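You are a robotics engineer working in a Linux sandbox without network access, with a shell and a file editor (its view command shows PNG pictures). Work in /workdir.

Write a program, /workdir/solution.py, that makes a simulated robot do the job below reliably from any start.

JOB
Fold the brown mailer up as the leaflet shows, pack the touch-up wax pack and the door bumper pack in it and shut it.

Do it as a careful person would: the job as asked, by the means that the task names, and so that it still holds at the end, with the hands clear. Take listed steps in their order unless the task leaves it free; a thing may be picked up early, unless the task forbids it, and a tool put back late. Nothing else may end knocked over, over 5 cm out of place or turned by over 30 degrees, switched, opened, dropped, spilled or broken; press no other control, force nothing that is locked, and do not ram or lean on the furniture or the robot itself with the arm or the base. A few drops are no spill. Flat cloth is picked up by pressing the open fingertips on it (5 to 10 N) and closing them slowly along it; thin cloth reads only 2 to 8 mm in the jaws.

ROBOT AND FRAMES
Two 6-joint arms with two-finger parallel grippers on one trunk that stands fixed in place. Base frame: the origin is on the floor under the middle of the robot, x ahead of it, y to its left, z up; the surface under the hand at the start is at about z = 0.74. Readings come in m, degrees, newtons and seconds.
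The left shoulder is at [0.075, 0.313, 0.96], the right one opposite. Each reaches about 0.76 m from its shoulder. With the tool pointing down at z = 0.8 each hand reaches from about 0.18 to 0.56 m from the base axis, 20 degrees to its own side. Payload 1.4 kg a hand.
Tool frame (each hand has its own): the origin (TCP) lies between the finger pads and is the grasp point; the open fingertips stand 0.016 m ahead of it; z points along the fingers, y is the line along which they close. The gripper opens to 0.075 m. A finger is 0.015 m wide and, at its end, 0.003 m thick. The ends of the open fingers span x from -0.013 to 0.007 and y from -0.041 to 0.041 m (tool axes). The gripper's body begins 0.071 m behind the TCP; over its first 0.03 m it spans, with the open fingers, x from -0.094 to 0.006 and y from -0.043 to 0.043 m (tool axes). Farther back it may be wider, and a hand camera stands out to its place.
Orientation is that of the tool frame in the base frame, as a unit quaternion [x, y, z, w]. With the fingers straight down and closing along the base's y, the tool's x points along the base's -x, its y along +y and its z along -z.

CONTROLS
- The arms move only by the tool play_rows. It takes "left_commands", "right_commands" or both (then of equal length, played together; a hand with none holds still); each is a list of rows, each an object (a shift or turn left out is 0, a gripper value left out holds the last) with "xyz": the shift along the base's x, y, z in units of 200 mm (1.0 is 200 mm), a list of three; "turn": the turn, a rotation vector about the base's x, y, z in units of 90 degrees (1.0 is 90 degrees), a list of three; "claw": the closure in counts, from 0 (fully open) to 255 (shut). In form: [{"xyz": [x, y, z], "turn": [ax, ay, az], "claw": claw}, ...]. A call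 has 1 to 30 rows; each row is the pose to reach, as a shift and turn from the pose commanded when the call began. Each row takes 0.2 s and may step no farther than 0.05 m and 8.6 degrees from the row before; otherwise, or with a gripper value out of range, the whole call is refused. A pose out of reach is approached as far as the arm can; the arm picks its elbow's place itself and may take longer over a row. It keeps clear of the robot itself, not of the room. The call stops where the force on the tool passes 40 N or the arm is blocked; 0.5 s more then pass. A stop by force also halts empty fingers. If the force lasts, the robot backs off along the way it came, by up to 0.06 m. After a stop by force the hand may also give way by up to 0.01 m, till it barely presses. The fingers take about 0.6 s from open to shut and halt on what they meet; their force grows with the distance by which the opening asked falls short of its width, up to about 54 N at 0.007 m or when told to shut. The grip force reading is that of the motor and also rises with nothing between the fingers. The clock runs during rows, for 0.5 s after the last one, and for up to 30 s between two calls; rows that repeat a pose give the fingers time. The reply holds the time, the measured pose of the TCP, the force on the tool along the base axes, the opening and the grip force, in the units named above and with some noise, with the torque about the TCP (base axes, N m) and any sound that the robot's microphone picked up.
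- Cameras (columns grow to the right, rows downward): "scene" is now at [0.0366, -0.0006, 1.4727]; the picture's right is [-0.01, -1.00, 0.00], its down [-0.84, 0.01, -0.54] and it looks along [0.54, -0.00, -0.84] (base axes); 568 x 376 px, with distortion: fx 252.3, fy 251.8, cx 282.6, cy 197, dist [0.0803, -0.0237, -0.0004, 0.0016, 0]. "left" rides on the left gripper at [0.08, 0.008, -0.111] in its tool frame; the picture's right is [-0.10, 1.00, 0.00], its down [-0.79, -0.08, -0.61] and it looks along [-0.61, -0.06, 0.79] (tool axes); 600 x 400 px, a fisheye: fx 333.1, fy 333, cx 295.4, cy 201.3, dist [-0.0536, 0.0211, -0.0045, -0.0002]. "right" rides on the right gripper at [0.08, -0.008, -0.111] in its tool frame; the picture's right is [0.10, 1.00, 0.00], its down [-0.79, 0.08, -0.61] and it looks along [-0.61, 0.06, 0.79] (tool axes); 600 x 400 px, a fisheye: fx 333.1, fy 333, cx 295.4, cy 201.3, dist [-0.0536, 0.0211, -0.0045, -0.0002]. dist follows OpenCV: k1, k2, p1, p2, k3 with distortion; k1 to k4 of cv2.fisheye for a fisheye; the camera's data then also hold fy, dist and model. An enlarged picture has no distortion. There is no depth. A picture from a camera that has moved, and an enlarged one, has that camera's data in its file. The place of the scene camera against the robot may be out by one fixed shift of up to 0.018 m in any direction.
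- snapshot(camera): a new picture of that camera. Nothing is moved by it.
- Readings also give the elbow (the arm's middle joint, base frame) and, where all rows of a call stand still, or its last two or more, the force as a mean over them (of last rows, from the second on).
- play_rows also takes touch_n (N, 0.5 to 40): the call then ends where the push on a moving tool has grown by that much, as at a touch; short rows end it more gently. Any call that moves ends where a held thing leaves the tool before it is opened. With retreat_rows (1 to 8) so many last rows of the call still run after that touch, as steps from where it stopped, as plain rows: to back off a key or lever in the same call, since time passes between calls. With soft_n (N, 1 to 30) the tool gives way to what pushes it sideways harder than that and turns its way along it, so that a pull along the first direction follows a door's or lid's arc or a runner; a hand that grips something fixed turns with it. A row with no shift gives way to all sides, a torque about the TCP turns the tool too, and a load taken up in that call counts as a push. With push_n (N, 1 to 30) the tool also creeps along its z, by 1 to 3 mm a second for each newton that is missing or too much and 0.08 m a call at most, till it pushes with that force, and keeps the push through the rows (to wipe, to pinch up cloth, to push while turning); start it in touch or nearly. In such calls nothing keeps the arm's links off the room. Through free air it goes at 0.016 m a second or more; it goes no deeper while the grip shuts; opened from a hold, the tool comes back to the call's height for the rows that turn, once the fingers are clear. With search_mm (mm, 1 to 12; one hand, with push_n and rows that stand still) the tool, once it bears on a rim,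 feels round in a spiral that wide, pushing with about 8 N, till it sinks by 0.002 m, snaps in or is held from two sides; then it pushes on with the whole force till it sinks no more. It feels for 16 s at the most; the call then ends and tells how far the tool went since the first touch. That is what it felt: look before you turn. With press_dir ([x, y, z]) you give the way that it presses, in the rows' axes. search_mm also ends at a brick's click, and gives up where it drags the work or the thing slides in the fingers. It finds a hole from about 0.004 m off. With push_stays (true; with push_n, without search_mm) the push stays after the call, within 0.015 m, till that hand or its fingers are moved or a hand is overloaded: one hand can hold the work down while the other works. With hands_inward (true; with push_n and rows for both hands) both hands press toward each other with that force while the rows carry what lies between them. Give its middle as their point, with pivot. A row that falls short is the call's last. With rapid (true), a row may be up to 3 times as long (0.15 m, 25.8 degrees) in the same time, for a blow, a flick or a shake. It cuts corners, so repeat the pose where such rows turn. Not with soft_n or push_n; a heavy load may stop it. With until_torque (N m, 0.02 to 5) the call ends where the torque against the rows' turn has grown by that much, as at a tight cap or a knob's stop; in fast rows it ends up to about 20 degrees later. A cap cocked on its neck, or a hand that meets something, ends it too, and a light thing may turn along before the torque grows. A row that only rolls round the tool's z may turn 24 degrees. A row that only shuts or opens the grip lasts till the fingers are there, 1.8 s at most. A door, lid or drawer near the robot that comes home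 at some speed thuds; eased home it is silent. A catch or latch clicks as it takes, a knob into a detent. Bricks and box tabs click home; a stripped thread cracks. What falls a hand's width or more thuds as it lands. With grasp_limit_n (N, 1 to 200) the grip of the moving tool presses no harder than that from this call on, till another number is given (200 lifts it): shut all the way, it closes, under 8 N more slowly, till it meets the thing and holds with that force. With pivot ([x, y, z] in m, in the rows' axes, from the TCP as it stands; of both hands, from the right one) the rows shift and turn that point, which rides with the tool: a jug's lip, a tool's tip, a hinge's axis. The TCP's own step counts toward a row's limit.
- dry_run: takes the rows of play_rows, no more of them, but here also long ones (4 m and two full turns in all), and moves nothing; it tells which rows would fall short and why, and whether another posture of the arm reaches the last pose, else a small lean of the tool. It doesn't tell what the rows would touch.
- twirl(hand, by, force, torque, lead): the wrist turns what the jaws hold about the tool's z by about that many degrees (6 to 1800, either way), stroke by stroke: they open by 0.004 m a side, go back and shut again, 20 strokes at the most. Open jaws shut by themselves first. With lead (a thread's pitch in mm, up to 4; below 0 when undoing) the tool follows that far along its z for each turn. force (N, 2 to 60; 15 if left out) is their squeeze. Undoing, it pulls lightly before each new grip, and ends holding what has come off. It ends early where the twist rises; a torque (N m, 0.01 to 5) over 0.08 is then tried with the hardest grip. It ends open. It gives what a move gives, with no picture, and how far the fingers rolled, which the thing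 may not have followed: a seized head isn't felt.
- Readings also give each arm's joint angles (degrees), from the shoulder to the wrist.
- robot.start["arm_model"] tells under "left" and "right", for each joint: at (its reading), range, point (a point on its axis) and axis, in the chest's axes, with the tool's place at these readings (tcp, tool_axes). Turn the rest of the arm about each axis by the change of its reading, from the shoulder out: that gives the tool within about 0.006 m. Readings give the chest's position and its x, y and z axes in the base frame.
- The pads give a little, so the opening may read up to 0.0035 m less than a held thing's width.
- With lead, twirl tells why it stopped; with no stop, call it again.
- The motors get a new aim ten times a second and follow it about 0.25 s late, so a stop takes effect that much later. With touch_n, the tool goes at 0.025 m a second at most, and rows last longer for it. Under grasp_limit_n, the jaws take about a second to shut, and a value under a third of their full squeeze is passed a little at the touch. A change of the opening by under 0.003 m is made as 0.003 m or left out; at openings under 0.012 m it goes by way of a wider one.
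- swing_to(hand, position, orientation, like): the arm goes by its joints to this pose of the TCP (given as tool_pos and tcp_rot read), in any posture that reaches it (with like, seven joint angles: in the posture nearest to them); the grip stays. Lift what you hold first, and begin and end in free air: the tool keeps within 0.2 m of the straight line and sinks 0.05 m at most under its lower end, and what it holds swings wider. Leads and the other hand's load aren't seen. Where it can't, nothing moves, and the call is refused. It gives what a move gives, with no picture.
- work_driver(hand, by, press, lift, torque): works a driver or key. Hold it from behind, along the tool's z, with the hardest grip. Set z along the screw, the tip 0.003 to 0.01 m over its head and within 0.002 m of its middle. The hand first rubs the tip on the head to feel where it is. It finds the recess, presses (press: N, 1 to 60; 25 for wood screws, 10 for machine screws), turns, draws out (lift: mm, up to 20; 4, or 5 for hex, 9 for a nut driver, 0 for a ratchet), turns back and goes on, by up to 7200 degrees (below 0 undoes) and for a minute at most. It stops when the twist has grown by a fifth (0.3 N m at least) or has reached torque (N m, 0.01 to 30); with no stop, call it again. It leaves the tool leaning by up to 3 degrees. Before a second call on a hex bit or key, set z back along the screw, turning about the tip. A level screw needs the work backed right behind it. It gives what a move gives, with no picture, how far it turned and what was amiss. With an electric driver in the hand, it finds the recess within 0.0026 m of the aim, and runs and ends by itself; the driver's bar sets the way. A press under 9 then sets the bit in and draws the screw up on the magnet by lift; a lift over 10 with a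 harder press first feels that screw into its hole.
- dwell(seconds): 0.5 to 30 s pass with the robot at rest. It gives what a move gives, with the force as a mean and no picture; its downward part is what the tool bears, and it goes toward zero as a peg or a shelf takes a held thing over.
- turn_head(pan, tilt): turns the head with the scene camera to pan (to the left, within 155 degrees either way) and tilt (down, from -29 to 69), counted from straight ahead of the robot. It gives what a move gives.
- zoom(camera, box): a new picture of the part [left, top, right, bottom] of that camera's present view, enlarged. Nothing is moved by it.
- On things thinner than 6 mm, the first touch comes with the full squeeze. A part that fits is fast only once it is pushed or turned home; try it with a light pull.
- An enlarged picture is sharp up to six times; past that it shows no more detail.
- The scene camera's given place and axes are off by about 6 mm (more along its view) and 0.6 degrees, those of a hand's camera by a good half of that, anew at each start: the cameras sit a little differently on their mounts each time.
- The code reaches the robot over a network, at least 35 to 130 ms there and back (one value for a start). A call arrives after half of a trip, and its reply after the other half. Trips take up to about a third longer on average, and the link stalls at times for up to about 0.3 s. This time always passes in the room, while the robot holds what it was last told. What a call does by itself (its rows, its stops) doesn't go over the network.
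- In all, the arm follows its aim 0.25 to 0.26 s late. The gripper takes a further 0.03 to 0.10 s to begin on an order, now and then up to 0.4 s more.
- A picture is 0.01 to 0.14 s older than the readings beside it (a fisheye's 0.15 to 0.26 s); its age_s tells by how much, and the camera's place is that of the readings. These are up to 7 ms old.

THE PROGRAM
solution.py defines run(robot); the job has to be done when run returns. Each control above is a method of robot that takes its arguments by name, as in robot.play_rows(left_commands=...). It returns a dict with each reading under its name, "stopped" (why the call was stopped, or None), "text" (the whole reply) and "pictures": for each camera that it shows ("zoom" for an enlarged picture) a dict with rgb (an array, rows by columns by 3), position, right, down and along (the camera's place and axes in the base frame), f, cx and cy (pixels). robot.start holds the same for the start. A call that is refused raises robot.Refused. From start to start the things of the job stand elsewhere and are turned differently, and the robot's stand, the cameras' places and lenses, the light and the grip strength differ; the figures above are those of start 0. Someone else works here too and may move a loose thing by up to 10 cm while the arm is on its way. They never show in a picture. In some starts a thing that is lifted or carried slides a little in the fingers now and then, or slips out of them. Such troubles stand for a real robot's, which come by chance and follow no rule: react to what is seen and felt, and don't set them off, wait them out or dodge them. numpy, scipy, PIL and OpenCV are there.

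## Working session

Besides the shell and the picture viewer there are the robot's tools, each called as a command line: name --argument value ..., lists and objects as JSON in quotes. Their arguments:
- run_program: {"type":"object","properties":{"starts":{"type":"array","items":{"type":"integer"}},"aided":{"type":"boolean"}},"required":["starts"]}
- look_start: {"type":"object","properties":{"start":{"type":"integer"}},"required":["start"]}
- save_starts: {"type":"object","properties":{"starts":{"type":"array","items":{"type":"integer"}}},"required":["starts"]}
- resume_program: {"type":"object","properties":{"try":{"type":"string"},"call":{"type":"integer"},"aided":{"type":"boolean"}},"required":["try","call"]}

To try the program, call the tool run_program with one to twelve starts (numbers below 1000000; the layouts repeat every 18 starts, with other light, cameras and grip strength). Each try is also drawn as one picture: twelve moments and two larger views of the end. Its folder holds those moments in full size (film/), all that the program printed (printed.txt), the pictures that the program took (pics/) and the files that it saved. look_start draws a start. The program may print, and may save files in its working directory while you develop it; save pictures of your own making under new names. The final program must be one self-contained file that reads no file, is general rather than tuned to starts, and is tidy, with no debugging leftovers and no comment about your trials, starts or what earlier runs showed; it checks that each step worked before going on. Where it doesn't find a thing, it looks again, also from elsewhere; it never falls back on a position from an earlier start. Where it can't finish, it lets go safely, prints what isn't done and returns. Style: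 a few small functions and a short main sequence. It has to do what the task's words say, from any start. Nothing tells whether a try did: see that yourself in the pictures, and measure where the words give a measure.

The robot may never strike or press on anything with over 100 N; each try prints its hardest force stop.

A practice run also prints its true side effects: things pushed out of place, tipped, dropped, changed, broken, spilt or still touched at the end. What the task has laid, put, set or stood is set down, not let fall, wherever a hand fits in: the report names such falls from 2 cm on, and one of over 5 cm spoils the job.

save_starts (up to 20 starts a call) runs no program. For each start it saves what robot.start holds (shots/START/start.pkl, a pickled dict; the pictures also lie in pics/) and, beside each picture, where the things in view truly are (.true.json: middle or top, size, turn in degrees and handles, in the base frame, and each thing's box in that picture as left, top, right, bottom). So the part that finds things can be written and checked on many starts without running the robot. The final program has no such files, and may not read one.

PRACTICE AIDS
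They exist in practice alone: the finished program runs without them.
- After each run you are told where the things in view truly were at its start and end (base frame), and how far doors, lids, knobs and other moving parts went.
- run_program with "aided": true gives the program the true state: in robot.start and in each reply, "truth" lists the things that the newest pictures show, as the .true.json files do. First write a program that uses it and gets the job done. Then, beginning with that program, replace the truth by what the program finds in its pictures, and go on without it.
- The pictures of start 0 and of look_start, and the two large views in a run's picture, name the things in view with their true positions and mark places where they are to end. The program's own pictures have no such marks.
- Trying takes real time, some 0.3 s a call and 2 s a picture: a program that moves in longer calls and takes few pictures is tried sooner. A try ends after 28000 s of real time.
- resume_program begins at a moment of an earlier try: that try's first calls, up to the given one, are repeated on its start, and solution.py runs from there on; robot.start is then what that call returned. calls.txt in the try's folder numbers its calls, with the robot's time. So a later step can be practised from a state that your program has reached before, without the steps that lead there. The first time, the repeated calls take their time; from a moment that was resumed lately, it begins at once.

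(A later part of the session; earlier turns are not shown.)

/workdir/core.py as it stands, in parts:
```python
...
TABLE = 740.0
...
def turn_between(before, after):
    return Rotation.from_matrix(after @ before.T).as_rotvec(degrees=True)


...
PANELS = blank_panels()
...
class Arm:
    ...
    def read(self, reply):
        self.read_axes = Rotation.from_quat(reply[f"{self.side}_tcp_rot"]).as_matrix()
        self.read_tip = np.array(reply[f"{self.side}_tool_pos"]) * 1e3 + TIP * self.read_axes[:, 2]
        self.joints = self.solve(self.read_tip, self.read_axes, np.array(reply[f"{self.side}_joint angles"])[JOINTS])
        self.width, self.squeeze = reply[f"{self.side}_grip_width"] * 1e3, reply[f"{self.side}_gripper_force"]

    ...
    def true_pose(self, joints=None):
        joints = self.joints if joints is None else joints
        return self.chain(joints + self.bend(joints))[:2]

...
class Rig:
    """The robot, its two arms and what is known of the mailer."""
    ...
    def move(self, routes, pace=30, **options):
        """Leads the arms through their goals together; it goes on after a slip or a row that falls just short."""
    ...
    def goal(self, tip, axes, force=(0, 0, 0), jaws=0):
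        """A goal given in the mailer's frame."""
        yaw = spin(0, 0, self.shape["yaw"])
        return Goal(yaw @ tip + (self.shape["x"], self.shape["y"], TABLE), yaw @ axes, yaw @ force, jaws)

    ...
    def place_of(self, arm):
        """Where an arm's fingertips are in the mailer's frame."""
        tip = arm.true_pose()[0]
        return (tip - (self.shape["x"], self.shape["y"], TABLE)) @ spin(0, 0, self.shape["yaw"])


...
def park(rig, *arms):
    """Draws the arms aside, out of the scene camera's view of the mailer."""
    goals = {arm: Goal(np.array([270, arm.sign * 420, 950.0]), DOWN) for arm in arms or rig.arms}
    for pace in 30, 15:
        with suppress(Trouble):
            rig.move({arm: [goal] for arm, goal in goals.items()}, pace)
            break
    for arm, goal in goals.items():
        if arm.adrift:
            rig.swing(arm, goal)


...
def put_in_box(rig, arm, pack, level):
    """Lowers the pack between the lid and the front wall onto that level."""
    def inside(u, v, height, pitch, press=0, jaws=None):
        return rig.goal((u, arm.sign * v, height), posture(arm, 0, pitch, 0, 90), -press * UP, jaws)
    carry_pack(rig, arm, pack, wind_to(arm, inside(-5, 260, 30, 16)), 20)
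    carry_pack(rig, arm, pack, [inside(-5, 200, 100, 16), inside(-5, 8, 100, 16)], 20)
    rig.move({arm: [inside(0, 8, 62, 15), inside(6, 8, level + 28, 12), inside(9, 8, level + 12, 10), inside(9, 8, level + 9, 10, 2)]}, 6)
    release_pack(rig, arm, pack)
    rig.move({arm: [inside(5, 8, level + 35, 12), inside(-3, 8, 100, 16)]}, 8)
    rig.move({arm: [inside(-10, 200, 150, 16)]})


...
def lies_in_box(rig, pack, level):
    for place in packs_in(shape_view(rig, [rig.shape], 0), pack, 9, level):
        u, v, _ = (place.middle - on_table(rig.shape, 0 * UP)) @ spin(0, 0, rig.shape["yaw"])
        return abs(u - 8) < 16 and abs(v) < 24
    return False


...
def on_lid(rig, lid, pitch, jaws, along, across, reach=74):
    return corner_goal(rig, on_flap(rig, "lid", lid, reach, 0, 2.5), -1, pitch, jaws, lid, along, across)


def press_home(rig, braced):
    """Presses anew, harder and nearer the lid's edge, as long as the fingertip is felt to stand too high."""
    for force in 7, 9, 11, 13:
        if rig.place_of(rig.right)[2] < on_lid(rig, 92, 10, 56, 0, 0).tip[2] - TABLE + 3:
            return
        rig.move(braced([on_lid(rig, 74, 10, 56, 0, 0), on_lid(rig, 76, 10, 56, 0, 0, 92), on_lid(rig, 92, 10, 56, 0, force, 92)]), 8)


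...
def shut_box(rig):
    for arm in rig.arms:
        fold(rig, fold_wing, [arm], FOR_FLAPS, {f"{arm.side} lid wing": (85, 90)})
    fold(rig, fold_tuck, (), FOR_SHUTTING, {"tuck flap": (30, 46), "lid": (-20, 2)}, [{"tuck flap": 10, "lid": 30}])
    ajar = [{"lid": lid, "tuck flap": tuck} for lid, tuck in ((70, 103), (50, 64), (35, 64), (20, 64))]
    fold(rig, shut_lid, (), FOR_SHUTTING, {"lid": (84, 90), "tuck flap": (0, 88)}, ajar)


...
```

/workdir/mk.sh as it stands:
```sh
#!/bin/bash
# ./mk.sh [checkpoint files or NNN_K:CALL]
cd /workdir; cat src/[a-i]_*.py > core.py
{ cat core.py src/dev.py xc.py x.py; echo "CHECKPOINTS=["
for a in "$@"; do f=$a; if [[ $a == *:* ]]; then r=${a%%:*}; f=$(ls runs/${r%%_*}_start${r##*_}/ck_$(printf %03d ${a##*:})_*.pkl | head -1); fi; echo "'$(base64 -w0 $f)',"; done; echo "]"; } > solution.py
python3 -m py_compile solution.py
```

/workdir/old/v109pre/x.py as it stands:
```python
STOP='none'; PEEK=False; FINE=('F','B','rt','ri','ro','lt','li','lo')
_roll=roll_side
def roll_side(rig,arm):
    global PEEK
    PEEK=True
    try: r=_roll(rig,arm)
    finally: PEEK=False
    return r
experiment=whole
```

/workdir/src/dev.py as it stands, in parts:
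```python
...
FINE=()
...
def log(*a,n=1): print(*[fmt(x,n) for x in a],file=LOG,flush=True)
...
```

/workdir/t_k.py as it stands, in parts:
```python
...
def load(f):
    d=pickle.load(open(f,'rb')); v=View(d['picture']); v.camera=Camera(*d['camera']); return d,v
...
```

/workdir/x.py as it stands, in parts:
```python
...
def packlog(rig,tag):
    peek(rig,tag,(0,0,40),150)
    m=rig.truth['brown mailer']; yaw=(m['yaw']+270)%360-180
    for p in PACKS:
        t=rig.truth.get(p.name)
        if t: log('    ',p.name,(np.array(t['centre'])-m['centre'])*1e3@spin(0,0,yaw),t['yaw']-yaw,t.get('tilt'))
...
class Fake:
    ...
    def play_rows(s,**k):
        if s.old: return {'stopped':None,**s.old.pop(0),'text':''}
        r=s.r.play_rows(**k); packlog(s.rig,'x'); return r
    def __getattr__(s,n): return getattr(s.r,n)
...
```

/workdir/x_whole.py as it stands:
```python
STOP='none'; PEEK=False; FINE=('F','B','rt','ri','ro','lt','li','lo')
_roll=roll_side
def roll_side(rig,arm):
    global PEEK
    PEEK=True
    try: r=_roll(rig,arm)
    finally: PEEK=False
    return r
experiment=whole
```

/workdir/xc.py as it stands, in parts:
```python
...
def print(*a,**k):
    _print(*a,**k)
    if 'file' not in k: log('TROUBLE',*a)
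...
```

```bash
cd /workdir; python3 - <<'E'
import pickle,numpy as np
np.set_printoptions(precision=1,suppress=True,linewidth=200)
from core import *
R,_=pickle.load(open('runs/125_start53/rec.pkl','rb'))
for x in R[-9:]:
    r=x['r']; a=x['arms'].get('right'); ax=Rotation.from_quat(r['right_tcp_rot']).as_matrix(); tip=np.array(r['right_tool_pos'])*1e3+16*ax[:,2]
    print(x['n'],r['time'],r['right_force'],tip,*( (a['cmd'][0]-tip,turn_between(ax,a['cmd'][1]), np.linalg.norm(turn_between(ax,a['cmd'][1]))) if a else ()))
E
```

```text
438 1008.4 [-1.7, -0.3, 2.7] [329.    2.6 814.4] [-14.  -11.7 -14.5] [-2.8  4.2 -0. ] 5.073518857850161
439 1009.4 [-2.6, -2.5, 14.3] [330.2   2.7 811.8] [-27.2 -28.6 -38.6] [-6.7  6.6 -0.9] 9.406423856967708
441 1012.8 [-6.3, -7.1, 19.0] [309.9  -5.  813.9] [-25.  -25.8 -41.1] [-6.8  6.  -0.8] 9.074603827467897
443 1016.5 [-4.9, -7.4, 23.1] [308.6  -6.7 813.4] [-29.3 -31.6 -46.6] [-7.9  6.6 -1. ] 10.3624937433407
445 1020.5 [-1.8, -0.4, 11.1] [304.3 -10.6 804.1] [-30.6 -35.4 -42.9] [-8.4  6.6 -1.2] 10.710919899894336
446 1031.6 [0.4, 0.5, -0.5] [305.8  -8.6 803.9]
448 1034.6 [1.8, 3.0, -1.4] [336.5  24.8 903.5] [-27.8 -31.6 -31.6] [-7.3  5.4 -0.7] 9.055168081456804
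450 1036.5 [0.1, 1.3, -2.2] [336.5  24.9 903.5]
452 1041.4 [-3.5, -0.1, -3.5] [ 302.9 -393.7  988.7] [-29.6 -33.6 -37.7] [ 5.9  7.1 -5.4] 10.712695901981432
```

```bash
cd /workdir && python3 - <<'E'
s=open('x.py').read()
s=s.replace("r=s.r.play_rows(**k); packlog(s.rig,'x'); return r","r=s.r.play_rows(**k); log([l for l in r['text'].split('\\n') if not l.startswith(('left_','right_','chest','head'))]); return r\n    def dwell(s,**k):\n        r=s.r.dwell(**k); log([l for l in r['text'].split('\\n') if not l.startswith(('left_','right_j','chest','head'))]); return r")
open('x.py','w').write(s)
E
./mk.sh 115_53:425; grep -h "shut_lid:1426" runs/115_*/log.txt | cut -c1-90
```

```text
456 shut_lid:1426 r tip -39.2 -2.6 120.4 err 1.0 -0.1 -1.7 rot 0.1 -0.2 -0.0 F -0 0 -2 w 5
472 shut_lid:1426 r tip -43.1 -3.2 120.5 err 0.2 -0.5 -1.1 rot 0.1 -0.2 0.2 F -0 1 -3 w 55
461 shut_lid:1426 r tip -43.9 -1.6 121.8 err -0.9 -0.9 -1.3 rot -0.0 0.0 0.3 F -3 -2 -3 w 
479 shut_lid:1426 r tip -41.2 -3.3 121.2 err -0.3 -1.2 -0.7 rot 0.1 0.1 0.1 F -1 1 -4 w 54
469 shut_lid:1426 r tip -44.8 -3.0 121.7 err 0.3 -1.7 -0.6 rot -0.1 -0.2 0.2 F -1 0 -4 w 5
466 shut_lid:1426 r tip -47.3 -5.1 121.2 err 0.1 -1.7 -1.1 rot -0.3 -0.1 0.1 F -2 -0 -3 w 
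479 shut_lid:1426 r tip -37.6 -1.6 129.4 err 1.0 -1.3 -1.5 rot -0.2 -0.1 0.1 F -1 0 -3 w 5
491 shut_lid:1426 r tip -51.5 -6.5 121.9 err 0.3 -1.0 -0.7 rot 0.2 0.0 0.0 F -2 -1 -4 w 56
464 shut_lid:1426 r tip -39.9 -3.3 122.2 err 0.6 -1.0 -0.8 rot -0.1 -0.4 0.1 F -1 0 -3 w 5
470 shut_lid:1426 r tip -44.9 -2.5 121.0 err -0.5 -1.8 -1.7 rot -0.2 -0.1 0.1 F -1 -1 -3 w
441 shut_lid:1426 r tip -38.6 -2.2 130.5 err 0.2 -2.4 -1.2 rot -0.0 0.1 0.3 F 1 0 -4 w 55.
461 shut_lid:1426 r tip -42.0 -2.9 121.5 err -0.4 -1.3 -0.6 rot 0.1 -0.1 0.2 F -1 0 -3 w 5
513 shut_lid:1426 r tip -44.0 -3.4 120.7 err -0.9 -1.1 -1.0 rot 0.2 0.1 0.2 F -0 -1 -3 w 5
```

resume_program --try "115_start53" --call 439 --aided true

```text
start 53: the program ran to its end; ended at 1039 s after 13 calls; force stops 1, the hardest at 48 N; side effects: none; picture: runs/126_start53/film.png
truly, at the start (base frame, m): brown mailer middle [0.351, -0.031, 0.741], turned -122.0 degrees; touch-up wax pack middle [0.446, 0.342, 0.749], turned -149.0 degrees; brown mailer inside top [0.355, -0.033, 0.743], turned -122.0 degrees; door bumper pack middle [0.493, -0.341, 0.749], turned -170.0 degrees; brown mailer left front ear middle [0.339, 0.112, 0.741], turned to -0.0 degrees (shut 90.0, open 0.0); brown mailer front wall middle [0.277, 0.016, 0.741], turned to 0.0 degrees (shut 90.0, open 0.0); brown mailer left outer wall middle [0.418, 0.075, 0.741], turned to -0.0 degrees (shut 90.0, open 0.0); brown mailer left wall top middle [0.436, 0.104, 0.741], turned to 0.0 degrees (shut 90.0, open 0.0); brown mailer left inner wall middle [0.455, 0.133, 0.741], turned to 0.0 degrees (shut 90.0, open 0.0); brown mailer left back ear middle [0.486, 0.02, 0.741], turned to 0.0 degrees (shut 90.0, open 0.0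); brown mailer right front ear middle [0.217, -0.082, 0.741], turned to -0.0 degrees (shut 90.0, open 0.0); brown mailer back wall middle [0.426, -0.078, 0.741], turned to -0.0 degrees (shut 90.0, open 0.0); brown mailer right outer wall middle [0.285, -0.137, 0.741], turned to -0.0 degrees (shut 90.0, open 0.0); brown mailer right wall top middle [0.266, -0.167, 0.741], turned to 0.0 degrees (shut 90.0, open 0.0); brown mailer left lid wing middle [0.555, -0.035, 0.741], turned to 0.0 degrees (shut 90.0, open 0.0); brown mailer right back ear middle [0.363, -0.175, 0.741], turned to 0.0 degrees (shut 90.0, open 0.0)
truly, at the end (base frame, m): brown mailer middle [0.37, 0.008, 0.741], turned -77.0 degrees; brown mailer left wall top middle [0.35, 0.096, 0.804], turned to 93.7 degrees (shut 90.0, open 0.0); brown mailer left outer wall middle [0.349, 0.099, 0.773], turned to 89.6 degrees (shut 90.0, open 0.0); brown mailer left front ear middle [0.319, 0.089, 0.772], turned to 89.5 degrees (shut 90.0, open 0.0); brown mailer left inner wall middle [0.351, 0.092, 0.773], turned to 85.6 degrees (shut 90.0, open 0.0); brown mailer left lid wing middle [0.353, 0.088, 0.779], turned to 90.9 degrees (shut 90.0, open 0.0); brown mailer right wall top middle [0.39, -0.08, 0.804], turned to 91.7 degrees (shut 90.0, open 0.0); brown mailer right front ear middle [0.359, -0.087, 0.772], turned to 89.5 degrees (shut 90.0, open 0.0); brown mailer right outer wall middle [0.39, -0.084, 0.773], turned to 89.6 degrees (shut 90.0, open 0.0); brown mailer right inner wall middle [0.389, -0.077, 0.773], turned to 87.6 degrees (shut 90.0, open 0.0); brown mailer right lid wing middle [0.389, -0.072, 0.779], turned to 89.0 degrees (shut 90.0, open 0.0); cabinet hinge carton middle [0.37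, 0.83, 0.832], turned 180.0 degrees
truly, parts that move: brown mailer left front ear turns from 90 (shut) to 0 (open) degrees: -0 at the start, -0 to 89.5 on the way, 89.5 at the end; brown mailer front wall turns from 90 (shut) to 0 (open) degrees: 0 at the start, 0 to 89.7 on the way, 89.3 at the end; brown mailer left outer wall turns from 90 (shut) to 0 (open) degrees: -0 at the start, -0 to 89.6 on the way, 89.6 at the end; brown mailer left wall top turns from 90 (shut) to 0 (open) degrees: 0 at the start, 0 to 93.7 on the way, 93.7 at the end; brown mailer left inner wall turns from 90 (shut) to 0 (open) degrees: 0 at the start, 0 to 85.6 on the way, 85.6 at the end; brown mailer left back ear turns from 90 (shut) to 0 (open) degrees: 0 at the start, 0 to 0 on the way, 0 at the end; brown mailer right front ear turns from 90 (shut) to 0 (open) degrees: -0 at the start, -0 to 89.5 on the way, 89.5 at the end; brown mailer back wall turns from 90 (shut) to 0 (open) degrees: -0 at the start, -0 to 90.9 on the way, 90.9 at the end
shut_lid: a move was cut short (stopped in row 2 (right hand): the force on the tool passed its limit at 48 N (the readings are from after the stop); the commanded pose is now the measured one)
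```

```bash
cd /workdir; cat runs/126_start53/log.txt | sed -E 's/ (lfe|rfe|lbe|rbe|lo|lt|li|ro|rt|ri|lw|rw)=[0-9./]+//g' | awk '/^439/{p=1} p' | cut -c1-600
```

```text
439 steer:1417 r tip -38.8 0.2 72.1 err 6.0 -0.5 8.0 rot 0.2 -1.9 -0.0 F -3 -2 14 w 55.4 g0
439 steer:1417 l tip 60.8 2.6 41.7 err -2.2 0.6 -4.3 rot 0.2 0.2 0.0 F 4 -1 -1 w 0.0 g27
time: 1012.8 left joints allow a turn about the tool's z of: [120.0, -120.0] right joints allow a turn about the tool's z of: [190.0, -60.0]
440 press_home:1411 r tip -60.2 -3.3 74.3 err 2.5 -3.3 11.0 rot -0.4 -1.2 -0.6 F -5 -4 20 w 55.4 g0
440 press_home:1411 l tip 62.8 1.9 41.6 err -0.2 -0.1 -4.4 rot -0.2 -0.3 0.1 F 2 -1 -2 w 0.0 g27
time: 1016.4 left joints allow a turn about the tool's z of: [120.0, -120.0] right joints allow a turn about the tool's z of: [190.0, -60.0]
441 press_home:1411 r tip -61.9 -4.7 72.4 err 0.7 -4.7 9.1 rot -0.7 -0.8 -0.7 F -9 -7 24 w 55.2 g0
441 press_home:1411 l tip 63.9 1.5 41.7 err 0.9 -0.5 -4.3 rot -0.1 -0.6 0.2 F 3 -1 -2 w 0.0 g27
time: 1020.2 left joints allow a turn about the tool's z of: [120.0, -120.0] right joints allow a turn about the tool's z of: [190.0, -60.0]
442 press_home:1411 r tip -62.5 -4.7 71.6 err 0.2 -4.7 8.2 rot -1.1 -0.3 -0.7 F -6 -5 24 w 55.2 g0
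442 press_home:1411 l tip 64.8 1.7 41.5 err 1.8 -0.3 -4.5 rot -0.2 -0.8 0.2 F 5 -1 -1 w 0.0 g26
time: 1021.1 left joints allow a turn about the tool's z of: [120.0, -120.0] right joints allow a turn about the tool's z of: [180.0, -60.0] stops so far: 1, the hardest at 48 N stopped in row 2 (right hand): the force on the tool passed its limit at 48 N (the readings are from after the stop); the commanded pose is now the measured one
443 play_rows stopped in row 2 (right hand): the force on the tool passed its limit at 48 N (the readings are from after the stop); the commanded pose is now the measured one ['stopped in row 2 (right hand): the force on the tool passed its limit at 48 N (the readings are from after the stop); the commanded pose is now the measured one']
443 press_home:1411 r tip -63.1 -3.7 64.6 err 0.0 0.0 0.0 rot 0.0 0.0 0.0 F -0 -1 0 w 55.5 g0
443 press_home:1411 l tip 64.8 2.2 41.1 err 0.0 0.0 0.0 rot 0.0 0.0 0.0 F 0 0 0 w 0.0 g27
TROUBLE shut_lid: a move was cut short (stopped in row 2 (right hand): the force on the tool passed its limit at 48 N (the readings are from after the stop); the commanded pose is now the measured one)
time: 1024.1 right joints allow a turn about the tool's z of: [200.0, -50.0] stops so far: 1, the hardest at 48 N
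444 let_go:856 r tip -80.1 -60.5 132.7 err -4.4 -4.1 -3.6 rot -1.0 0.7 -0.1 F -1 1 -2 w 75.0 g0
time: 1029.0 right joints allow a turn about the tool's z of: [150.0, -90.0] stops so far: 1, the hardest at 48 N
445 park:655 r tip -186.7 -398.1 207.4 err -4.4 -1.7 -2.6 rot 0.8 0.8 -0.4 F -4 5 -3 w 75.0 g0
time: 1032.8 left joints allow a turn about the tool's z of: [100.0, -140.0] stops so far: 1, the hardest at 48 N
447 let_go:856 l tip 99.5 71.4 88.7 err 0.3 0.9 -0.1 rot 0.0 -0.0 -0.1 F 2 -1 -1 w 0.0 g27
time: 1036.0 left joints allow a turn about the tool's z of: [90.0, -150.0] stops so far: 1, the hardest at 48 N
448 park:655 l tip 0.5 423.5 209.1 err -2.1 0.6 -0.9 rot 0.1 0.4 -0.1 F 2 -1 1 w 0.0 g27
time: 1037.6 left joints allow a turn about the tool's z of: [90.0, -150.0] right joints allow a turn about the tool's z of: [150.0, -90.0] stops so far: 1, the hardest at 48 N
451 SV 361 9 13 d(-3 -2 -0.1) F=92. B=89 L=87 T=83 ag 0.23
452 end TRUE 370 8 13  F=89.4
     door bumper pack -23.8 -9.9 22.0 -88.0 23
```

```bash
cd /workdir; python3 - <<'E'
def sub(p,a,b):
    s=open(p).read(); assert s.count(a)==1,(p,a); open(p,'w').write(s.replace(a,b))
sub('src/h_shut.py','''    for force in 7, 9, 11, 13:
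        if rig.place_of(rig.right)[2] < on_lid(rig, 92, 10, 56, 0, 0).tip[2] - TABLE + 3:
            return
        rig.move(braced([on_lid(rig, 74, 10, 56, 0, 0), on_lid(rig, 76, 10, 56, 0, 0, 92), on_lid(rig, 92, 10, 56, 0, force, 92)]), 8)
''','''    for force in 7, 9, 10:
        if rig.right.true_pose()[0][2] > rig.right.goal.tip[2] + 3:
            rig.move(braced([on_lid(rig, 74, 10, 56, 0, 0), on_lid(rig, 76, 10, 56, 0, 0, 90), on_lid(rig, 92, 10, 56, 0, force, 90)]), 8)
''')
sub('src/h_shut.py','rig.right.goal.tip[2] + 3','on_lid(rig, 92, 10, 56, 0, 0).tip[2] + 4')
sub('src/i_main.py','{"lid": (84, 90)','{"lid": (85, 90)')
sub('src/d_calib.py','        if arm.adrift:\n','        if arm.adrift or np.linalg.norm(arm.true_pose()[0] - goal.tip) > 15:\n')
sub('src/g_pack.py','[inside(0, 8, 62, 15), inside(6, 8, level + 28, 12), inside(9, 8, level + 12, 10), inside(9, 8, level + 9, 10, 2)]','[inside(3, 8, 62, 16), inside(12, 8, level + 28, 14), inside(16, 8, level + 13, 12), inside(16, 8, level + 9, 12, 2)]')
sub('src/g_pack.py','inside(5, 8, level + 35, 12)','inside(11, 8, level + 35, 14)')
sub('src/g_pack.py','abs(u - 8) < 16','abs(u - 13) < 16')
E
cp x_whole.py /tmp/xw.py; cat > x.py <<'E'
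STOP='none'; PEEK={}; FINE=('F','B','rt','ri','ro','lt','li','lo')
experiment=whole
E
./mk.sh; python3 - <<'E'
import sys; sys.path.insert(0,'/workdir')
from core import *
class R: pass
r=Rig.__new__(Rig); r.shape={**{n:0 for n in PANELS},'x':0,'y':0,'yaw':0,'back wall':89}; r.right=R(); r.right.sign=-1
print(on_lid(r,92,10,56,0,0).tip-(0,0,TABLE), on_lid(r,92,10,56,0,0,90).tip-(0,0,TABLE))
E
grep -h "park:" runs/115_*/log.txt | head -3; cat src/d_calib.py | sed -n 1,112p
```

```text
[-4.45204803e+01  3.43289535e-15  6.38832698e+01] [-6.05180434e+01  3.43289535e-15  6.36040313e+01]
326 park:655 r tip -129.1 -422.4 210.1 err -1.0 -0.2 0.1 rot -0.1 0.3 -0.1 F -4 3 -3 w 0.0 g45
336 park:655 r tip -114.5 -425.2 208.9 err -0.0 2.0 -1.1 rot -0.1 0.2 -0.1 F -5 2 -3 w 0.0 g42
326 park:655 r tip -163.1 -414.5 210.1 err -3.4 1.0 0.1 rot -0.1 0.5 0.1 F -3 2 -2 w 0.0 g42


# ---------------------------------------------------------------- finding the mailer, and the hands against it

TABLE_CORNER, TABLE_CELL = np.array([60.0, -640.0]), 2.0
FINGER = np.array([(6.5, 23.5, -52), (6.5, 12, -25), (6.5, 5.7, -8), (6.5, 3.8, 6), (6, 2.3, 15), (6, -0.25, 15),
                   (-5.3, -0.25, 15), (-12.4, -0.25, 8), (-26, -0.25, -11), (-38, -0.25, -31)])


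def scene_view(rig, points, margin=25):
    """An enlarged picture around the points, with the scene camera's known error taken out."""
    pixels = rig.overview.project(np.array(points, float))
    middle, size = (pixels.max(0) + pixels.min(0)) / 2, np.ptp(pixels, axis=0) + margin
    whole = np.array(rig.overview.colours.shape[1::-1])
    size = whole * min(1, max(size / whole))
    corner = np.clip(middle - size / 2, 0, whole - size)
    view = View(rig.call("zoom", camera="scene", box=[*map(int, corner), *map(int, corner + size)])["pictures"]["zoom"])
    view.camera = rig.overview.camera
    return view


def top_view(view, height=0):
    """The picture laid out on a level over the table: rows along x, columns along y."""
    cells = np.moveaxis(np.mgrid[:380, :640], 0, -1) * TABLE_CELL + TABLE_CORNER
    pixels = view.project(np.dstack([cells, np.full(cells.shape[:2], TABLE + height)]))
    return view.sample(pixels), view.shows(pixels)


def band_pass(image):
    return cv2.GaussianBlur(image, (0, 0), 1.2) - cv2.GaussianBlur(image, (0, 0), 5)


def rough_blanks(view):
    """How well and where a drawing of the blank, darker than the table and creased, matches the picture, either way round."""
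    colours, shown = top_view(view)
    warmth = cv2.blur(colours[..., 0] - colours[..., 2], (3, 3))
    brown = cv2.erode(np.uint8(shown & (warmth > 0.55 * np.median(warmth[shown]))), np.ones((9, 9)))
    image = cv2.copyMakeBorder(np.tanh(band_pass(colours.mean(-1)) / 0.02) * brown, *[160] * 4, cv2.BORDER_CONSTANT)
    guesses = []
    for yaw in range(-180, 180, 3):
        drawing = np.zeros((321, 321), np.float32)
        for panel in PANELS.values():
            corners = np.int32(16 * (160 + panel.outline @ spin(0, 0, yaw)[1::-1, :2].T / TABLE_CELL))
            cv2.fillPoly(drawing, [corners], -1, shift=4)
            cv2.polylines(drawing, [corners], True, -2, shift=4)
        _, score, _, cell = cv2.minMaxLoc(cv2.matchTemplate(image, band_pass(drawing), cv2.TM_CCORR))
        guesses.append((score, *TABLE_CORNER + TABLE_CELL * np.array(cell[::-1]), yaw))
    best = max(guesses)
    reverse = max(guess for guess in guesses if cos(guess[3] - best[3]) < -0.9)
    flat = {**dict.fromkeys(PANELS, 0), "left tabs": False, "right tabs": False}
    return [(score, {**flat, "x": x, "y": y, "yaw": yaw}) for score, x, y, yaw in (best, reverse)]


def shape_model(view, shape, names):
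    kinds = placed_marks(shape, view.camera.origin).kinds

    def model(values):
        return placed_marks({**shape, **dict(zip(names, values))}, view.camera.origin, kinds), view.camera
    return model, np.array([shape[name] for name in names], float)


def agreement(view, shape):
    """How much better than by chance the lines of a shape show in the picture, and how well they could."""
    middle, across, evidence, weight = card_evidence(view, placed_marks(shape, view.camera.origin), view.camera, 12)
    gaps = (middle[:, None] - middle) * 700 / view.picture["f"]
    crowd = (abs(np.einsum("ijk,ik->ij", gaps, across)) < 2.5) & (np.linalg.norm(gaps, axis=2) < 9) & (abs(across @ across.T) > 0.9)
    share = weight / (crowd @ weight + 1e-6)
    return share @ (nearest_peaks(evidence, 2.5)[1] - 0.5 * evidence.mean(1) - 0.3 * weight), share @ weight


def locked(shape, side):
    return shape[f"{side} tabs"]


def loose_creases(shape):
    """The creases that may have given a little, and by how much."""
    loose = {name: 2.5 for name in PANELS if 8 < shape[name] and not any(side in name and locked(shape, side) for side in SIDES)}
    loose.update({f"{side} lid wing": 2.5 for side in SIDES if 8 < shape[f"{side} lid wing"] < 80})
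    loose.update({name: 0.7 for name in ("front wall", "back wall") if all(locked(shape, side) for side in SIDES)})
    return {**loose, "lid": 1.5} if shape["back wall"] > 8 else loose


def nearest_shape(view, shape, slip, worked=()):
    """The shape fitted to the picture, for a mailer that may have slipped so far and had these creases worked."""
    spreads = {"x": slip, "y": slip, "yaw": slip / 3, **loose_creases(shape), **dict.fromkeys(worked, 5)}
    names, spread = [*spreads], np.array([*spreads.values()])
    model, expected = shape_model(view, shape, names)
    rough = search(view, model, expected, spread, int(np.clip(3.5 * slip * view.picture["f"] / 700, 30, 110)))
    model, _ = shape_model(view, {**shape, **dict(zip(names, rough))}, names)
    return {**shape, **dict(zip(names, refine(view, model, rough, spread, tolerances=(4, 3, 2, 2), expected=expected).values))}


def ear_angle(view, shape, name):
    """The angle at which an ear's top edge runs along the dashes of its cut flutes, if those show."""
    def ripple(angle):
        axes, origin = panel_frames({**shape, name: angle})[name]
        pixels = view.project(origin + edge @ axes[:, :2].T)
        lines = view.sample(pixels + np.arange(-2, 3)[:, None, None] * (1, 0.3))[..., 0]
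        return np.median(abs(gaussian_filter1d(lines, 0.8) - gaussian_filter1d(lines, 2.5)), axis=1).max()
    root, corner, end = PANELS[name].outline[[5, 4, 3]]
    edge, angles = np.vstack([np.linspace(root, corner, 28)[8:], np.linspace(corner, end, 28)[1:]]), np.arange(-2, 112, 2)
    ripples = gaussian_filter1d([*map(ripple, angles)], 0.8)
    best = angles[ripples.argmax()]
    return best if ripples.max() > 1.6 * ripples[abs(angles - best) > 12].max() else shape[name]


def bare_ears(shape):
    """The ears that stand upright and aren't covered by a side flap."""
    return [f"{side} {end} ear" for side in SIDES for end in ("front", "back")
            if shape[f"{end} wall"] > 50 and shape[f"{side} wall top"] + shape[f"{side} inner wall"] < 40]
```

```bash
cd /workdir && sed -n 173,290p src/d_calib.py; sed -n 120,150p src/e_steps.py; cat src/f_fold.py
```

```text
def find_mount(arm, views):
    """Where a hand's camera truly sits, in tool axes from the fingertips, by the fingers in its pictures."""
    mean = View({**views[-1].picture, "rgb": np.mean([view.picture["rgb"] for view in views], 0)})
    told = Camera((mean.camera.origin - arm.read_tip) @ arm.read_axes, arm.read_axes.T @ mean.camera.axes)
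    marks, spread = finger_marks(), np.repeat([3.5, 0.35], 3)

    def model(change):
        return marks, shifted(told, change, told.origin)
    rough = search(mean, model, np.zeros(6), spread, 40, finger_evidence)
    return model(refine(mean, model, rough, spread, finger_evidence, (3, 2, 2, 1.5)).values)[1]


def sighting(rig, arm, joints, view, mount, wide):
    """What a hand's picture tells: its pose error, how sure that is, and how the unknowns would explain it."""
    tip, axes, pivots, shafts = arm.chain(joints + arm.bend(joints))
    camera = Camera(tip + axes @ mount.origin, axes @ mount.axes)
    marks = placed_marks(rig.shape, camera.origin, MARKS.kinds)
    pixels = view.project(marks.points, camera)
    view.mask_strangers(pixels[view.shows(pixels)])

    def model(change):
        return marks, shifted(camera, change, tip)
    change = np.zeros(6)
    for spread, reach in [((9, 3.2), 80), ((3, 1.2), 30)] if wide else []:
        change = search(view, model, change, np.repeat(spread, 3), reach)
    fit = refine(view, model, change, np.repeat([8, 4], 3), tolerances=(4, 3, 2, 2))
    sureness = np.linalg.inv(2 * np.linalg.inv(fit.information) + np.diag(np.repeat([0.4, 0.08], 3) ** 2))
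    slopes, first = np.zeros((6, 21)), 3 + 9 * rig.arms.index(arm)
    slopes[:2, :2] = -np.eye(2)
    slopes[:, 2] = [*np.radians([tip[1] - rig.shape["y"], rig.shape["x"] - tip[0]]), 0, 0, 0, -1]
    slopes[:, first:first + 6] = np.hstack([np.radians(np.cross(shafts, tip - pivots)), shafts]).T
    slopes[3:, first + 6:first + 9] = axes
    return fit.values, sureness, slopes


def fit_hands(rig, shots, mounts):
    """Fits the mailer's place, the joints' offsets and the cameras' tilts to the pictures; the share that agree."""
    prior = np.diag(1 / np.array([12, 12, 1.5] + 2 * [1.5, 2.5, 2.5, 3, 2, 3, 0.3, 0.3, 0.3]) ** 2)
    total = np.zeros(21)
    for wide in True, False, False:
        errors, sureness, slopes = map(np.array, zip(*(sighting(rig, *shot, mounts[shot[0]], wide) for shot in shots)))
        trust = np.ones(len(shots))
        for scale in 400, 200, 100, 50, 30, 30, 30:
            weighted = np.einsum("n,nij,nik->njk", trust, slopes, sureness)
            step = np.linalg.solve(prior + (weighted @ slopes).sum(0), np.einsum("njk,nk", weighted, errors) - prior @ total)
            misses = errors - slopes @ step
            trust = 1 / (1 + (np.einsum("ni,nij,nj->n", misses, sureness, misses) / scale) ** 2)
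        total += step
        rig.shape.update({name: rig.shape[name] + change for name, change in zip(("x", "y", "yaw"), step)})
        for arm, change in zip(rig.arms, step[3:].reshape(2, 9)):
            arm.offsets = arm.offsets + change[:6]
            mounts[arm] = shifted(mounts[arm], np.r_[0, 0, 0, change[6:]], np.zeros(3))
    return trust


def take_shots(rig, arm):
    """Pictures of the blank from the postures in which the hand will work."""
    shots = []
    for x, y, height, lean, pitch, turn in ((380, 150, 110, 10, 0, 0), (430, 170, 80, 45, 0, 0), (340, 200, 90, 40, 0, 20),
                                            (340, 90, 80, 20, 0, 30), (330, 20, 100, 0, 10, 30), (410, 0, 80, 25, 0, 0),
                                            (440, 80, 120, 45, 15, 10), (370, 110, 75, 0, 20, -10),
                                            (400, 130, 90, 0, 40, -90), (310, 50, 80, -15, 25, -90)):
        tip = np.array([x, arm.sign * y, TABLE + height])
        rig.move({arm: [Goal(tip, posture(arm, lean, pitch, turn), jaws=OPEN)]})
        shots.append((arm, arm.joints, View(rig.call("snapshot", camera=arm.side)["pictures"][arm.side])))
    return shots, find_mount(arm, [view for _, _, view in shots])


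def fitted_camera(view, shape):
    """The place from which the scene camera would see a shape as the picture shows it."""
    def model(change):
        return marks, shifted(view.camera, change, np.array([shape["x"], shape["y"], TABLE]))
    marks, spread = placed_marks(shape, view.camera.origin), np.array([15, 15, 15, 0.8, 0.8, 1.5])
    return model(refine(view, model, search(view, model, np.zeros(6), spread, 60), spread).values)[1]


def find_blank(rig, tilt):
    """Finds the flat blank with the head at a tilt; returns the picture."""
    def merit(score, guess):
        shape, refitted = nearest_shape(wide, guess, 6), copy(wide)
        refitted.camera = fitted_camera(wide, shape)
        return score / 100 + agreement(refitted, shape)[0]
    rig.call("turn_head", pan=0, tilt=tilt)
    rig.overview = View(rig.call("snapshot", camera="scene")["pictures"]["scene"])
    wide = scene_view(rig, [(x, y, TABLE) for x in (150, 740) for y in (-330, 330)], 0)
    _, guess = max(rough_blanks(wide), key=lambda match: merit(*match))
    view = shape_view(rig, [guess], 25)
    view.mask_strangers(view.project(placed_marks(guess, view.camera.origin).points))
    rig.shape = nearest_shape(view, guess, 6)
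    return view


def calibrate(rig):
    """Finds the blank, and by it the errors of the arms and cameras; again if it was moved meanwhile."""
    park(rig)
    for tilt in 62, 66, 58:
        view, shots, mounts = find_blank(rig, tilt), [], {}
        for arm in rig.arms:
            arm.offsets = np.zeros(6)
            more, mounts[arm] = take_shots(rig, arm)
            shots += more
            park(rig, arm)
        trust = fit_hands(rig, shots, mounts)
        rig.overview.camera = fitted_camera(view, rig.shape)
        for arm in rig.arms:
            arm.goal, arm.mount = Goal(*arm.true_pose(arm.aim)), mounts[arm]
        before = rig.shape
        with suppress(Trouble):
            survey(rig)
            if np.median(trust) > 0.5 and max(abs(rig.shape[name] - before[name]) for name in ("x", "y", "yaw")) < 3:
                return
    raise Trouble("the flat mailer is not to be made out")
            if lag < 5 or spare < 0.5:
                break
    return held


def overbend(rig, arm, route, force, most):
    """Follows a route that folds a flap well past square, waits for the crease to take a set, and eases back."""
    held = push_along(rig, arm, route, force, most)
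    rig.call("dwell", seconds=8)
    back = [goal._replace(force=0 * UP) for goal in route[-2:len(route) // 3:-1]]
    rig.move({arm: back, rig.other(arm): [held]}, 10)


def draw_back(rig, arm, distance=80):
    """Draws the fingers back along their length."""
    rig.move({arm: [arm.goal._replace(tip=arm.goal.tip - distance * arm.goal.axes[:, 2], force=0 * UP)]}, 15)


def enter(rig, arm, goal, distance=80):
    """Brings the fingers to a goal along their length."""
    rig.move({arm: [goal._replace(tip=goal.tip - distance * goal.axes[:, 2], force=0 * UP)]})
    rig.move({arm: [goal]}, 12)


def hold_floor(rig, arm, v=25):
    hold(rig, arm, (-17, arm.sign * v), posture(arm, 9, 18), -19 * UP)


def hold_side_flap(rig, arm, u):
    hold(rig, arm, (u, arm.sign * 138), posture(arm, 39, -4), -18 * UP)


# ---------------------------------------------------------------- folding the box

LEAST_EAR = 77


def lift_lid(rig):
    """Takes the flat lid by its right wing and lifts it till the back wall stays ajar."""
    left, right, wing = *rig.arms, "right lid wing"

    def grip(angle, jaws=0, force=0):
        rig.shape["back wall"] = angle
        axes = spin(0, -angle, 0) @ posture(right, 38, 15 - 0.55 * angle)
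        return rig.goal(on_flap(rig, wing, 52, 24, 172), axes, force * np.array([-sin(angle), 0, cos(angle)]), jaws)
    hold(rig, left, (175, 55), posture(left, 10, 15), (0, -2, -17))
    pry(rig, right, wing, 53.4, 190, posture(right, 10, 20), 7, 23)
    arc = [push_goal(rig, wing, angle, reach, along, CARD / 2, posture(right, lean, 18), 2.5, 40)
           for angle, reach, along, lean in ((5, 45, 190, 10), (20, 45, 190, 10), (35, 42, 188, 14), (50, 36, 182, 24))]
    rig.move({right: [*arc, grip(0, 12), *[grip(0)] * 4]}, 6, grasp_limit_n=15)
    let_go(rig, left)
    hold(rig, left, (-15, 62), posture(left, 38, roll=90), -13 * UP)
    rig.move({right: [grip(angle, 0, 2) for angle in range(12, 97, 12)]}, 8)
    rig.call("dwell", seconds=5)
    rig.move({right: [grip(80), grip(65), grip(58), grip(58, 30)]}, 8, grasp_limit_n=200)
    draw_back(rig, right)
    let_go(rig, left)


def bend_back_wall(rig):
    """Gets behind the lid and pushes the back wall over."""
    left, right, ajar = *rig.arms, rig.shape["back wall"]

    def behind(angle, gap, lean, v=-52, force=1):
        return push_goal(rig, "back wall", angle, 102, v, gap, posture(right, lean, 4), force)
    hold_side_flap(rig, left, -15)
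    beside = behind(ajar, 55, 55, -175, 0)
    rig.move({right: [beside._replace(tip=beside.tip + (0, -20, 60)), beside]})
    rig.move({right: [behind(ajar, 55, 55, force=0)]}, 15)
    route = [behind(*stage) for stage in ((52, 28, 55), (70, 15, 55), (90, 7, 52), (110, 4, 45), (125, 3, 40), (135, 3, 35), (144, 3, 30))
             if stage[0] > ajar]
    overbend(rig, right, route, 1, 3)
    rig.move({right: [behind(70, 20, 55, force=0)]}, 10)
    draw_back(rig, right)
    let_go(rig, left)


def crack_front_wall(rig):
    """Holds the front wall flat and tips the rest up by the right wing, till the crease between them stays ajar."""
    left, right, wing = *rig.arms, "right lid wing"
    crease, back, ajar = on_flap(rig, "front wall", 0, 0, 0), rig.shape["back wall"], min(rig.shape[wing], 35)

    def grip(tilt, jaws=0, force=0, bent=-3):
        rig.shape["back wall"] = back - 0.36 * tilt
        tipped, arm = spin(0, -tilt, 0), on_flap(rig, wing, bent, 26, 182) - crease
        axes = tipped @ spin(0, 90 - rig.shape["back wall"], 0) @ posture(right, 48, 0, 0.6 * bent, 90)
        return rig.goal(crease + tipped @ arm, axes, force * tipped @ unit(np.cross(arm, (0, 1, 0))), jaws)
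    hold(rig, left, (-73, 15), posture(left, 44, 0, 36, 115), -15 * UP)
    enter(rig, right, grip(0, 60, 0, ajar))
    rig.move({right: [grip(0)] * 5}, 8, grasp_limit_n=15)
    rig.move({right: [grip(tilt, 0, 1.5) for tilt in range(10, 51, 10)]}, 8)
    rig.call("dwell", seconds=6)
    rig.move({right: [grip(38), grip(27)]}, 8)
    let_go(rig, left)
    draw_back(rig, left, 60)
    rig.move({right: [grip(15), grip(0), grip(0, 40)]}, 8, grasp_limit_n=200)
    draw_back(rig, right)


def bend_front_wall(rig):
    left, right, ajar = *rig.arms, rig.shape["front wall"]

    def behind(angle, force=1):
        return rim_goal(rig, "front wall", angle, 62.4, 20, posture(right, -33 + angle / 12, 37, -90), force)
    hold(rig, left, (22, 64), posture(left, 45, 0, 3, 92), -22 * UP)
    under = behind(ajar - 4, 0)
    rig.move({right: [under._replace(tip=under.tip + (-12, 0, 80))]})
    rig.move({right: [under._replace(tip=under.tip + (-12, 0, 0)), under]}, 6)
    overbend(rig, right, [behind(angle) for angle in range(35, 146, 11) if angle > ajar], 2, 8)
    draw_back(rig, right)
    let_go(rig, left)


def swing_flap(rig, arm, name, along, posture_at, most):
    """Pushes a small flap of an upright panel from behind till it is well past square."""
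    route = [push_goal(rig, name, angle, 42, along, 4, posture_at(angle), 1)
             for angle in np.r_[np.linspace(rig.shape[name] - 18, 70, 5), 90, 110, 130, 146]]
    enter(rig, arm, route[0]._replace(force=0 * UP), 60)
    overbend(rig, arm, route[1:], 0.5, most)
    draw_back(rig, arm)


def fold_ears(rig, arm):
    """Folds the ears on an arm's side in, while the other arm holds the mailer down."""
    def from_behind(angle):
        return posture(arm, 59, 0, np.clip(0.3 * angle - 9, 0, 34), 25 - angle / 6)
    holder = rig.other(arm)
    if locked(rig.shape, holder.side):
        hold_floor(rig, holder, 42)
    else:
        hold_side_flap(rig, holder, -8)
    for end, along, posture_at in ("back", 73, from_behind), ("front", -71, lambda _: posture(arm, 47, roll=90)):
        if rig.shape[f"{arm.side} {end} ear"] < LEAST_EAR:
            swing_flap(rig, arm, f"{arm.side} {end} ear", along, posture_at, 3)
    let_go(rig, holder)


def side_panels(arm):
    return [f"{arm.side} {part}" for part in ("outer wall", "wall top", "inner wall")]


def raise_side(rig, arm):
    """Pries the end of a side flap up and lifts it till the outer wall stays half up."""
    outer, top, inner = side_panels(arm)

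    def rim(raised, curled, lean):
        rig.shape.update({outer: raised, top: curled / 2})
        return rim_goal(rig, inner, curled / 2, 60.6, 0, posture(arm, lean, 10), 1)
    hold_floor(rig, rig.other(arm))
    pry(rig, arm, top, 67.4, 0, posture(arm, 10, 10), 5, 38)
    overbend(rig, arm, [rim(*stage) for stage in ((3, 22, 20), (15, 28, 30), (30, 33, 30), (45, 37, 30), (60, 40, 30), (75, 42, 30))], 1, 4)
    draw_back(rig, arm)
    let_go(rig, rig.other(arm))


def press_ears(rig, arm):
    """Presses on the top edges of both ears on an arm's side and draws them together, which stands their walls upright."""
    def on_ears(height, jaws, press=0):
        return rig.goal((2.7, arm.sign * inboard, height), posture(arm, 51, 0, 3 - rig.shape["yaw"], -90), -press * UP, jaws)
    inboard = 76 + np.mean([30 * cos(rig.shape[f"{arm.side} {end} ear"]) for end in ("front", "back")])
    rig.move({arm: [on_ears(135, OPEN)]})
    rig.move({arm: [on_ears(76, OPEN), on_ears(65, OPEN), on_ears(65, OPEN, 17)]}, 6)
    rig.move({arm: between(arm.goal, on_ears(54.5, 31, 18), 9)})
    rig.move({arm: [on_ears(55, 34.5, 16)] * 2})


def inner_wall_goal(rig, arm, raised, curled, lean, jaws=60, reach=41, gap=3.5, force=1):
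    """A goal with one finger's pad on the inner wall and the other finger behind the outer wall."""
    outer, top, inner = side_panels(arm)
    rig.shape.update({outer: raised, top: curled / 2})
    along, pitch = (np.interp(curled, (60, 100), ends) for ends in ((5, 19), (42, 49)))
    return push_goal(rig, inner, curled / 2, reach, along, gap, posture(arm, lean, pitch), force, -jaws)


def level_inner_wall(rig, arm):
    """Stands the outer wall upright by pushing the inner wall over till it lies level above the box."""
    raised, top, inner = (rig.shape[name] for name in side_panels(arm))
    raised, curled = min(raised, 55), min(top + inner, 112)
    stages = (55, 35, 35), (69, 45, 32), (78, 58, 29), (81, 75, 26), (81, 93, 23)
    if curled > 75:
        stages = [(angle, 112, 100 - angle, 54) for angle in (65, 75, 85, 90)]
    hold_floor(rig, rig.other(arm))
    enter(rig, arm, inner_wall_goal(rig, arm, raised, curled, 35, gap=18, force=0), 60)
    push_along(rig, arm, [inner_wall_goal(rig, arm, *stage) for stage in stages], 1.5, 6)
    let_go(rig, rig.other(arm))


def click_tabs(rig, arm):
    """Sinks astride the double wall till the palm presses on its top, and pinches it till the tabs click into their slots.

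    A firm pinch brings the tabs over the slots, a twist of the wrist dips them in, and easing the jaws lets them sink.
    """
    def astride(height, press, jaws, twist=0):
        tip = 26, arm.sign * (89.5 + 44 * sin(twist)), height
        return rig.goal(tip, posture(arm, -twist, 50), -press * UP, jaws)._replace(lever=PALM)
    closing = [inner_wall_goal(rig, arm, 90, *stage, 2, 0) for stage in ((156, -11, 32, 36), (170, -6, 17, 35))]
    rig.move({arm: closing[:1]}, 4)
    rig.move({arm: [closing[1], astride(31, 0, 13), astride(20, 11, 14)]}, 2)
    height = np.clip(rig.place_of(arm)[2], 19, 25)
    for twist in 9, 11, 13, 13:
        for stage in (10, 14, -4), (10, 0, -4), (17, 0, twist), (18, 14, 4):
            if not rig.clicks:
                rig.move({arm: [astride(height, *stage)] * 3}, 4)


def roll_side(rig, arm):
    """Rolls the inner wall down with one finger while the other backs the outer wall, and locks it."""
    trapped = rig.shape[f"{arm.side} wall top"] + rig.shape[f"{arm.side} inner wall"] > 160 or arm is rig.left
    level_inner_wall(rig, arm)
    if trapped:
        park(rig, rig.other(arm))
    else:
        press_ears(rig, rig.left)
    rolling = [inner_wall_goal(rig, arm, 90, *stage, 38, 2, 3) for stage in ((100, 20, 52), (118, 11, 47), (140, 0, 37))]
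    rig.clicks = 0
    with suppress(Trouble):
        rig.move({arm: [goal._replace(force=goal.force * UP) for goal in rolling]}, 4, grasp_limit_n=200)
        click_tabs(rig, arm)
    let_go(rig, arm, lift=10)
    if not rig.clicks:
        unrolling = [*rolling[::-1], inner_wall_goal(rig, arm, 70, 100, 35, OPEN)]
        rig.move({arm: [goal._replace(force=0 * UP) for goal in unrolling]}, 6)
    rig.move({arm: [arm.goal._replace(tip=arm.goal.tip + 80 * UP)]}, 15)
    if not trapped:
        let_go(rig, rig.left)
    if rig.clicks:
        return {f"{arm.side} tabs": True, **dict(zip(side_panels(arm), (90, 80, 100))), "front wall": 88, "back wall": 86}
```

```bash
cd /workdir && python3 - <<'E'
def sub(p,a,b):
    s=open(p).read(); assert s.count(a)==1,(p,a); open(p,'w').write(s.replace(a,b))
sub('src/h_shut.py','rig.right.true_pose()[0][2] > on_lid(rig, 92, 10, 56, 0, 0).tip[2] + 4','rig.place_of(rig.right)[2] > 67')
E
./mk.sh; sed -n '/def on_lid/,$p' src/h_shut.py | head -14
```

```text
def on_lid(rig, lid, pitch, jaws, along, across, reach=74):
    return corner_goal(rig, on_flap(rig, "lid", lid, reach, 0, 2.5), -1, pitch, jaws, lid, along, across)


def press_home(rig, braced):
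    """Presses anew, harder and nearer the lid's edge, as long as the fingertip is felt to stand too high."""
    for force in 7, 9, 10:
        if rig.place_of(rig.right)[2] > 67:
            rig.move(braced([on_lid(rig, 74, 10, 56, 0, 0), on_lid(rig, 76, 10, 56, 0, 0, 90), on_lid(rig, 92, 10, 56, 0, force, 90)]), 8)


def shut_lid(rig):
    """Takes the corner of lid and tuck flap between the fingers, steers the flap in and presses the lid home."""
    def steer(goals, lead):
```

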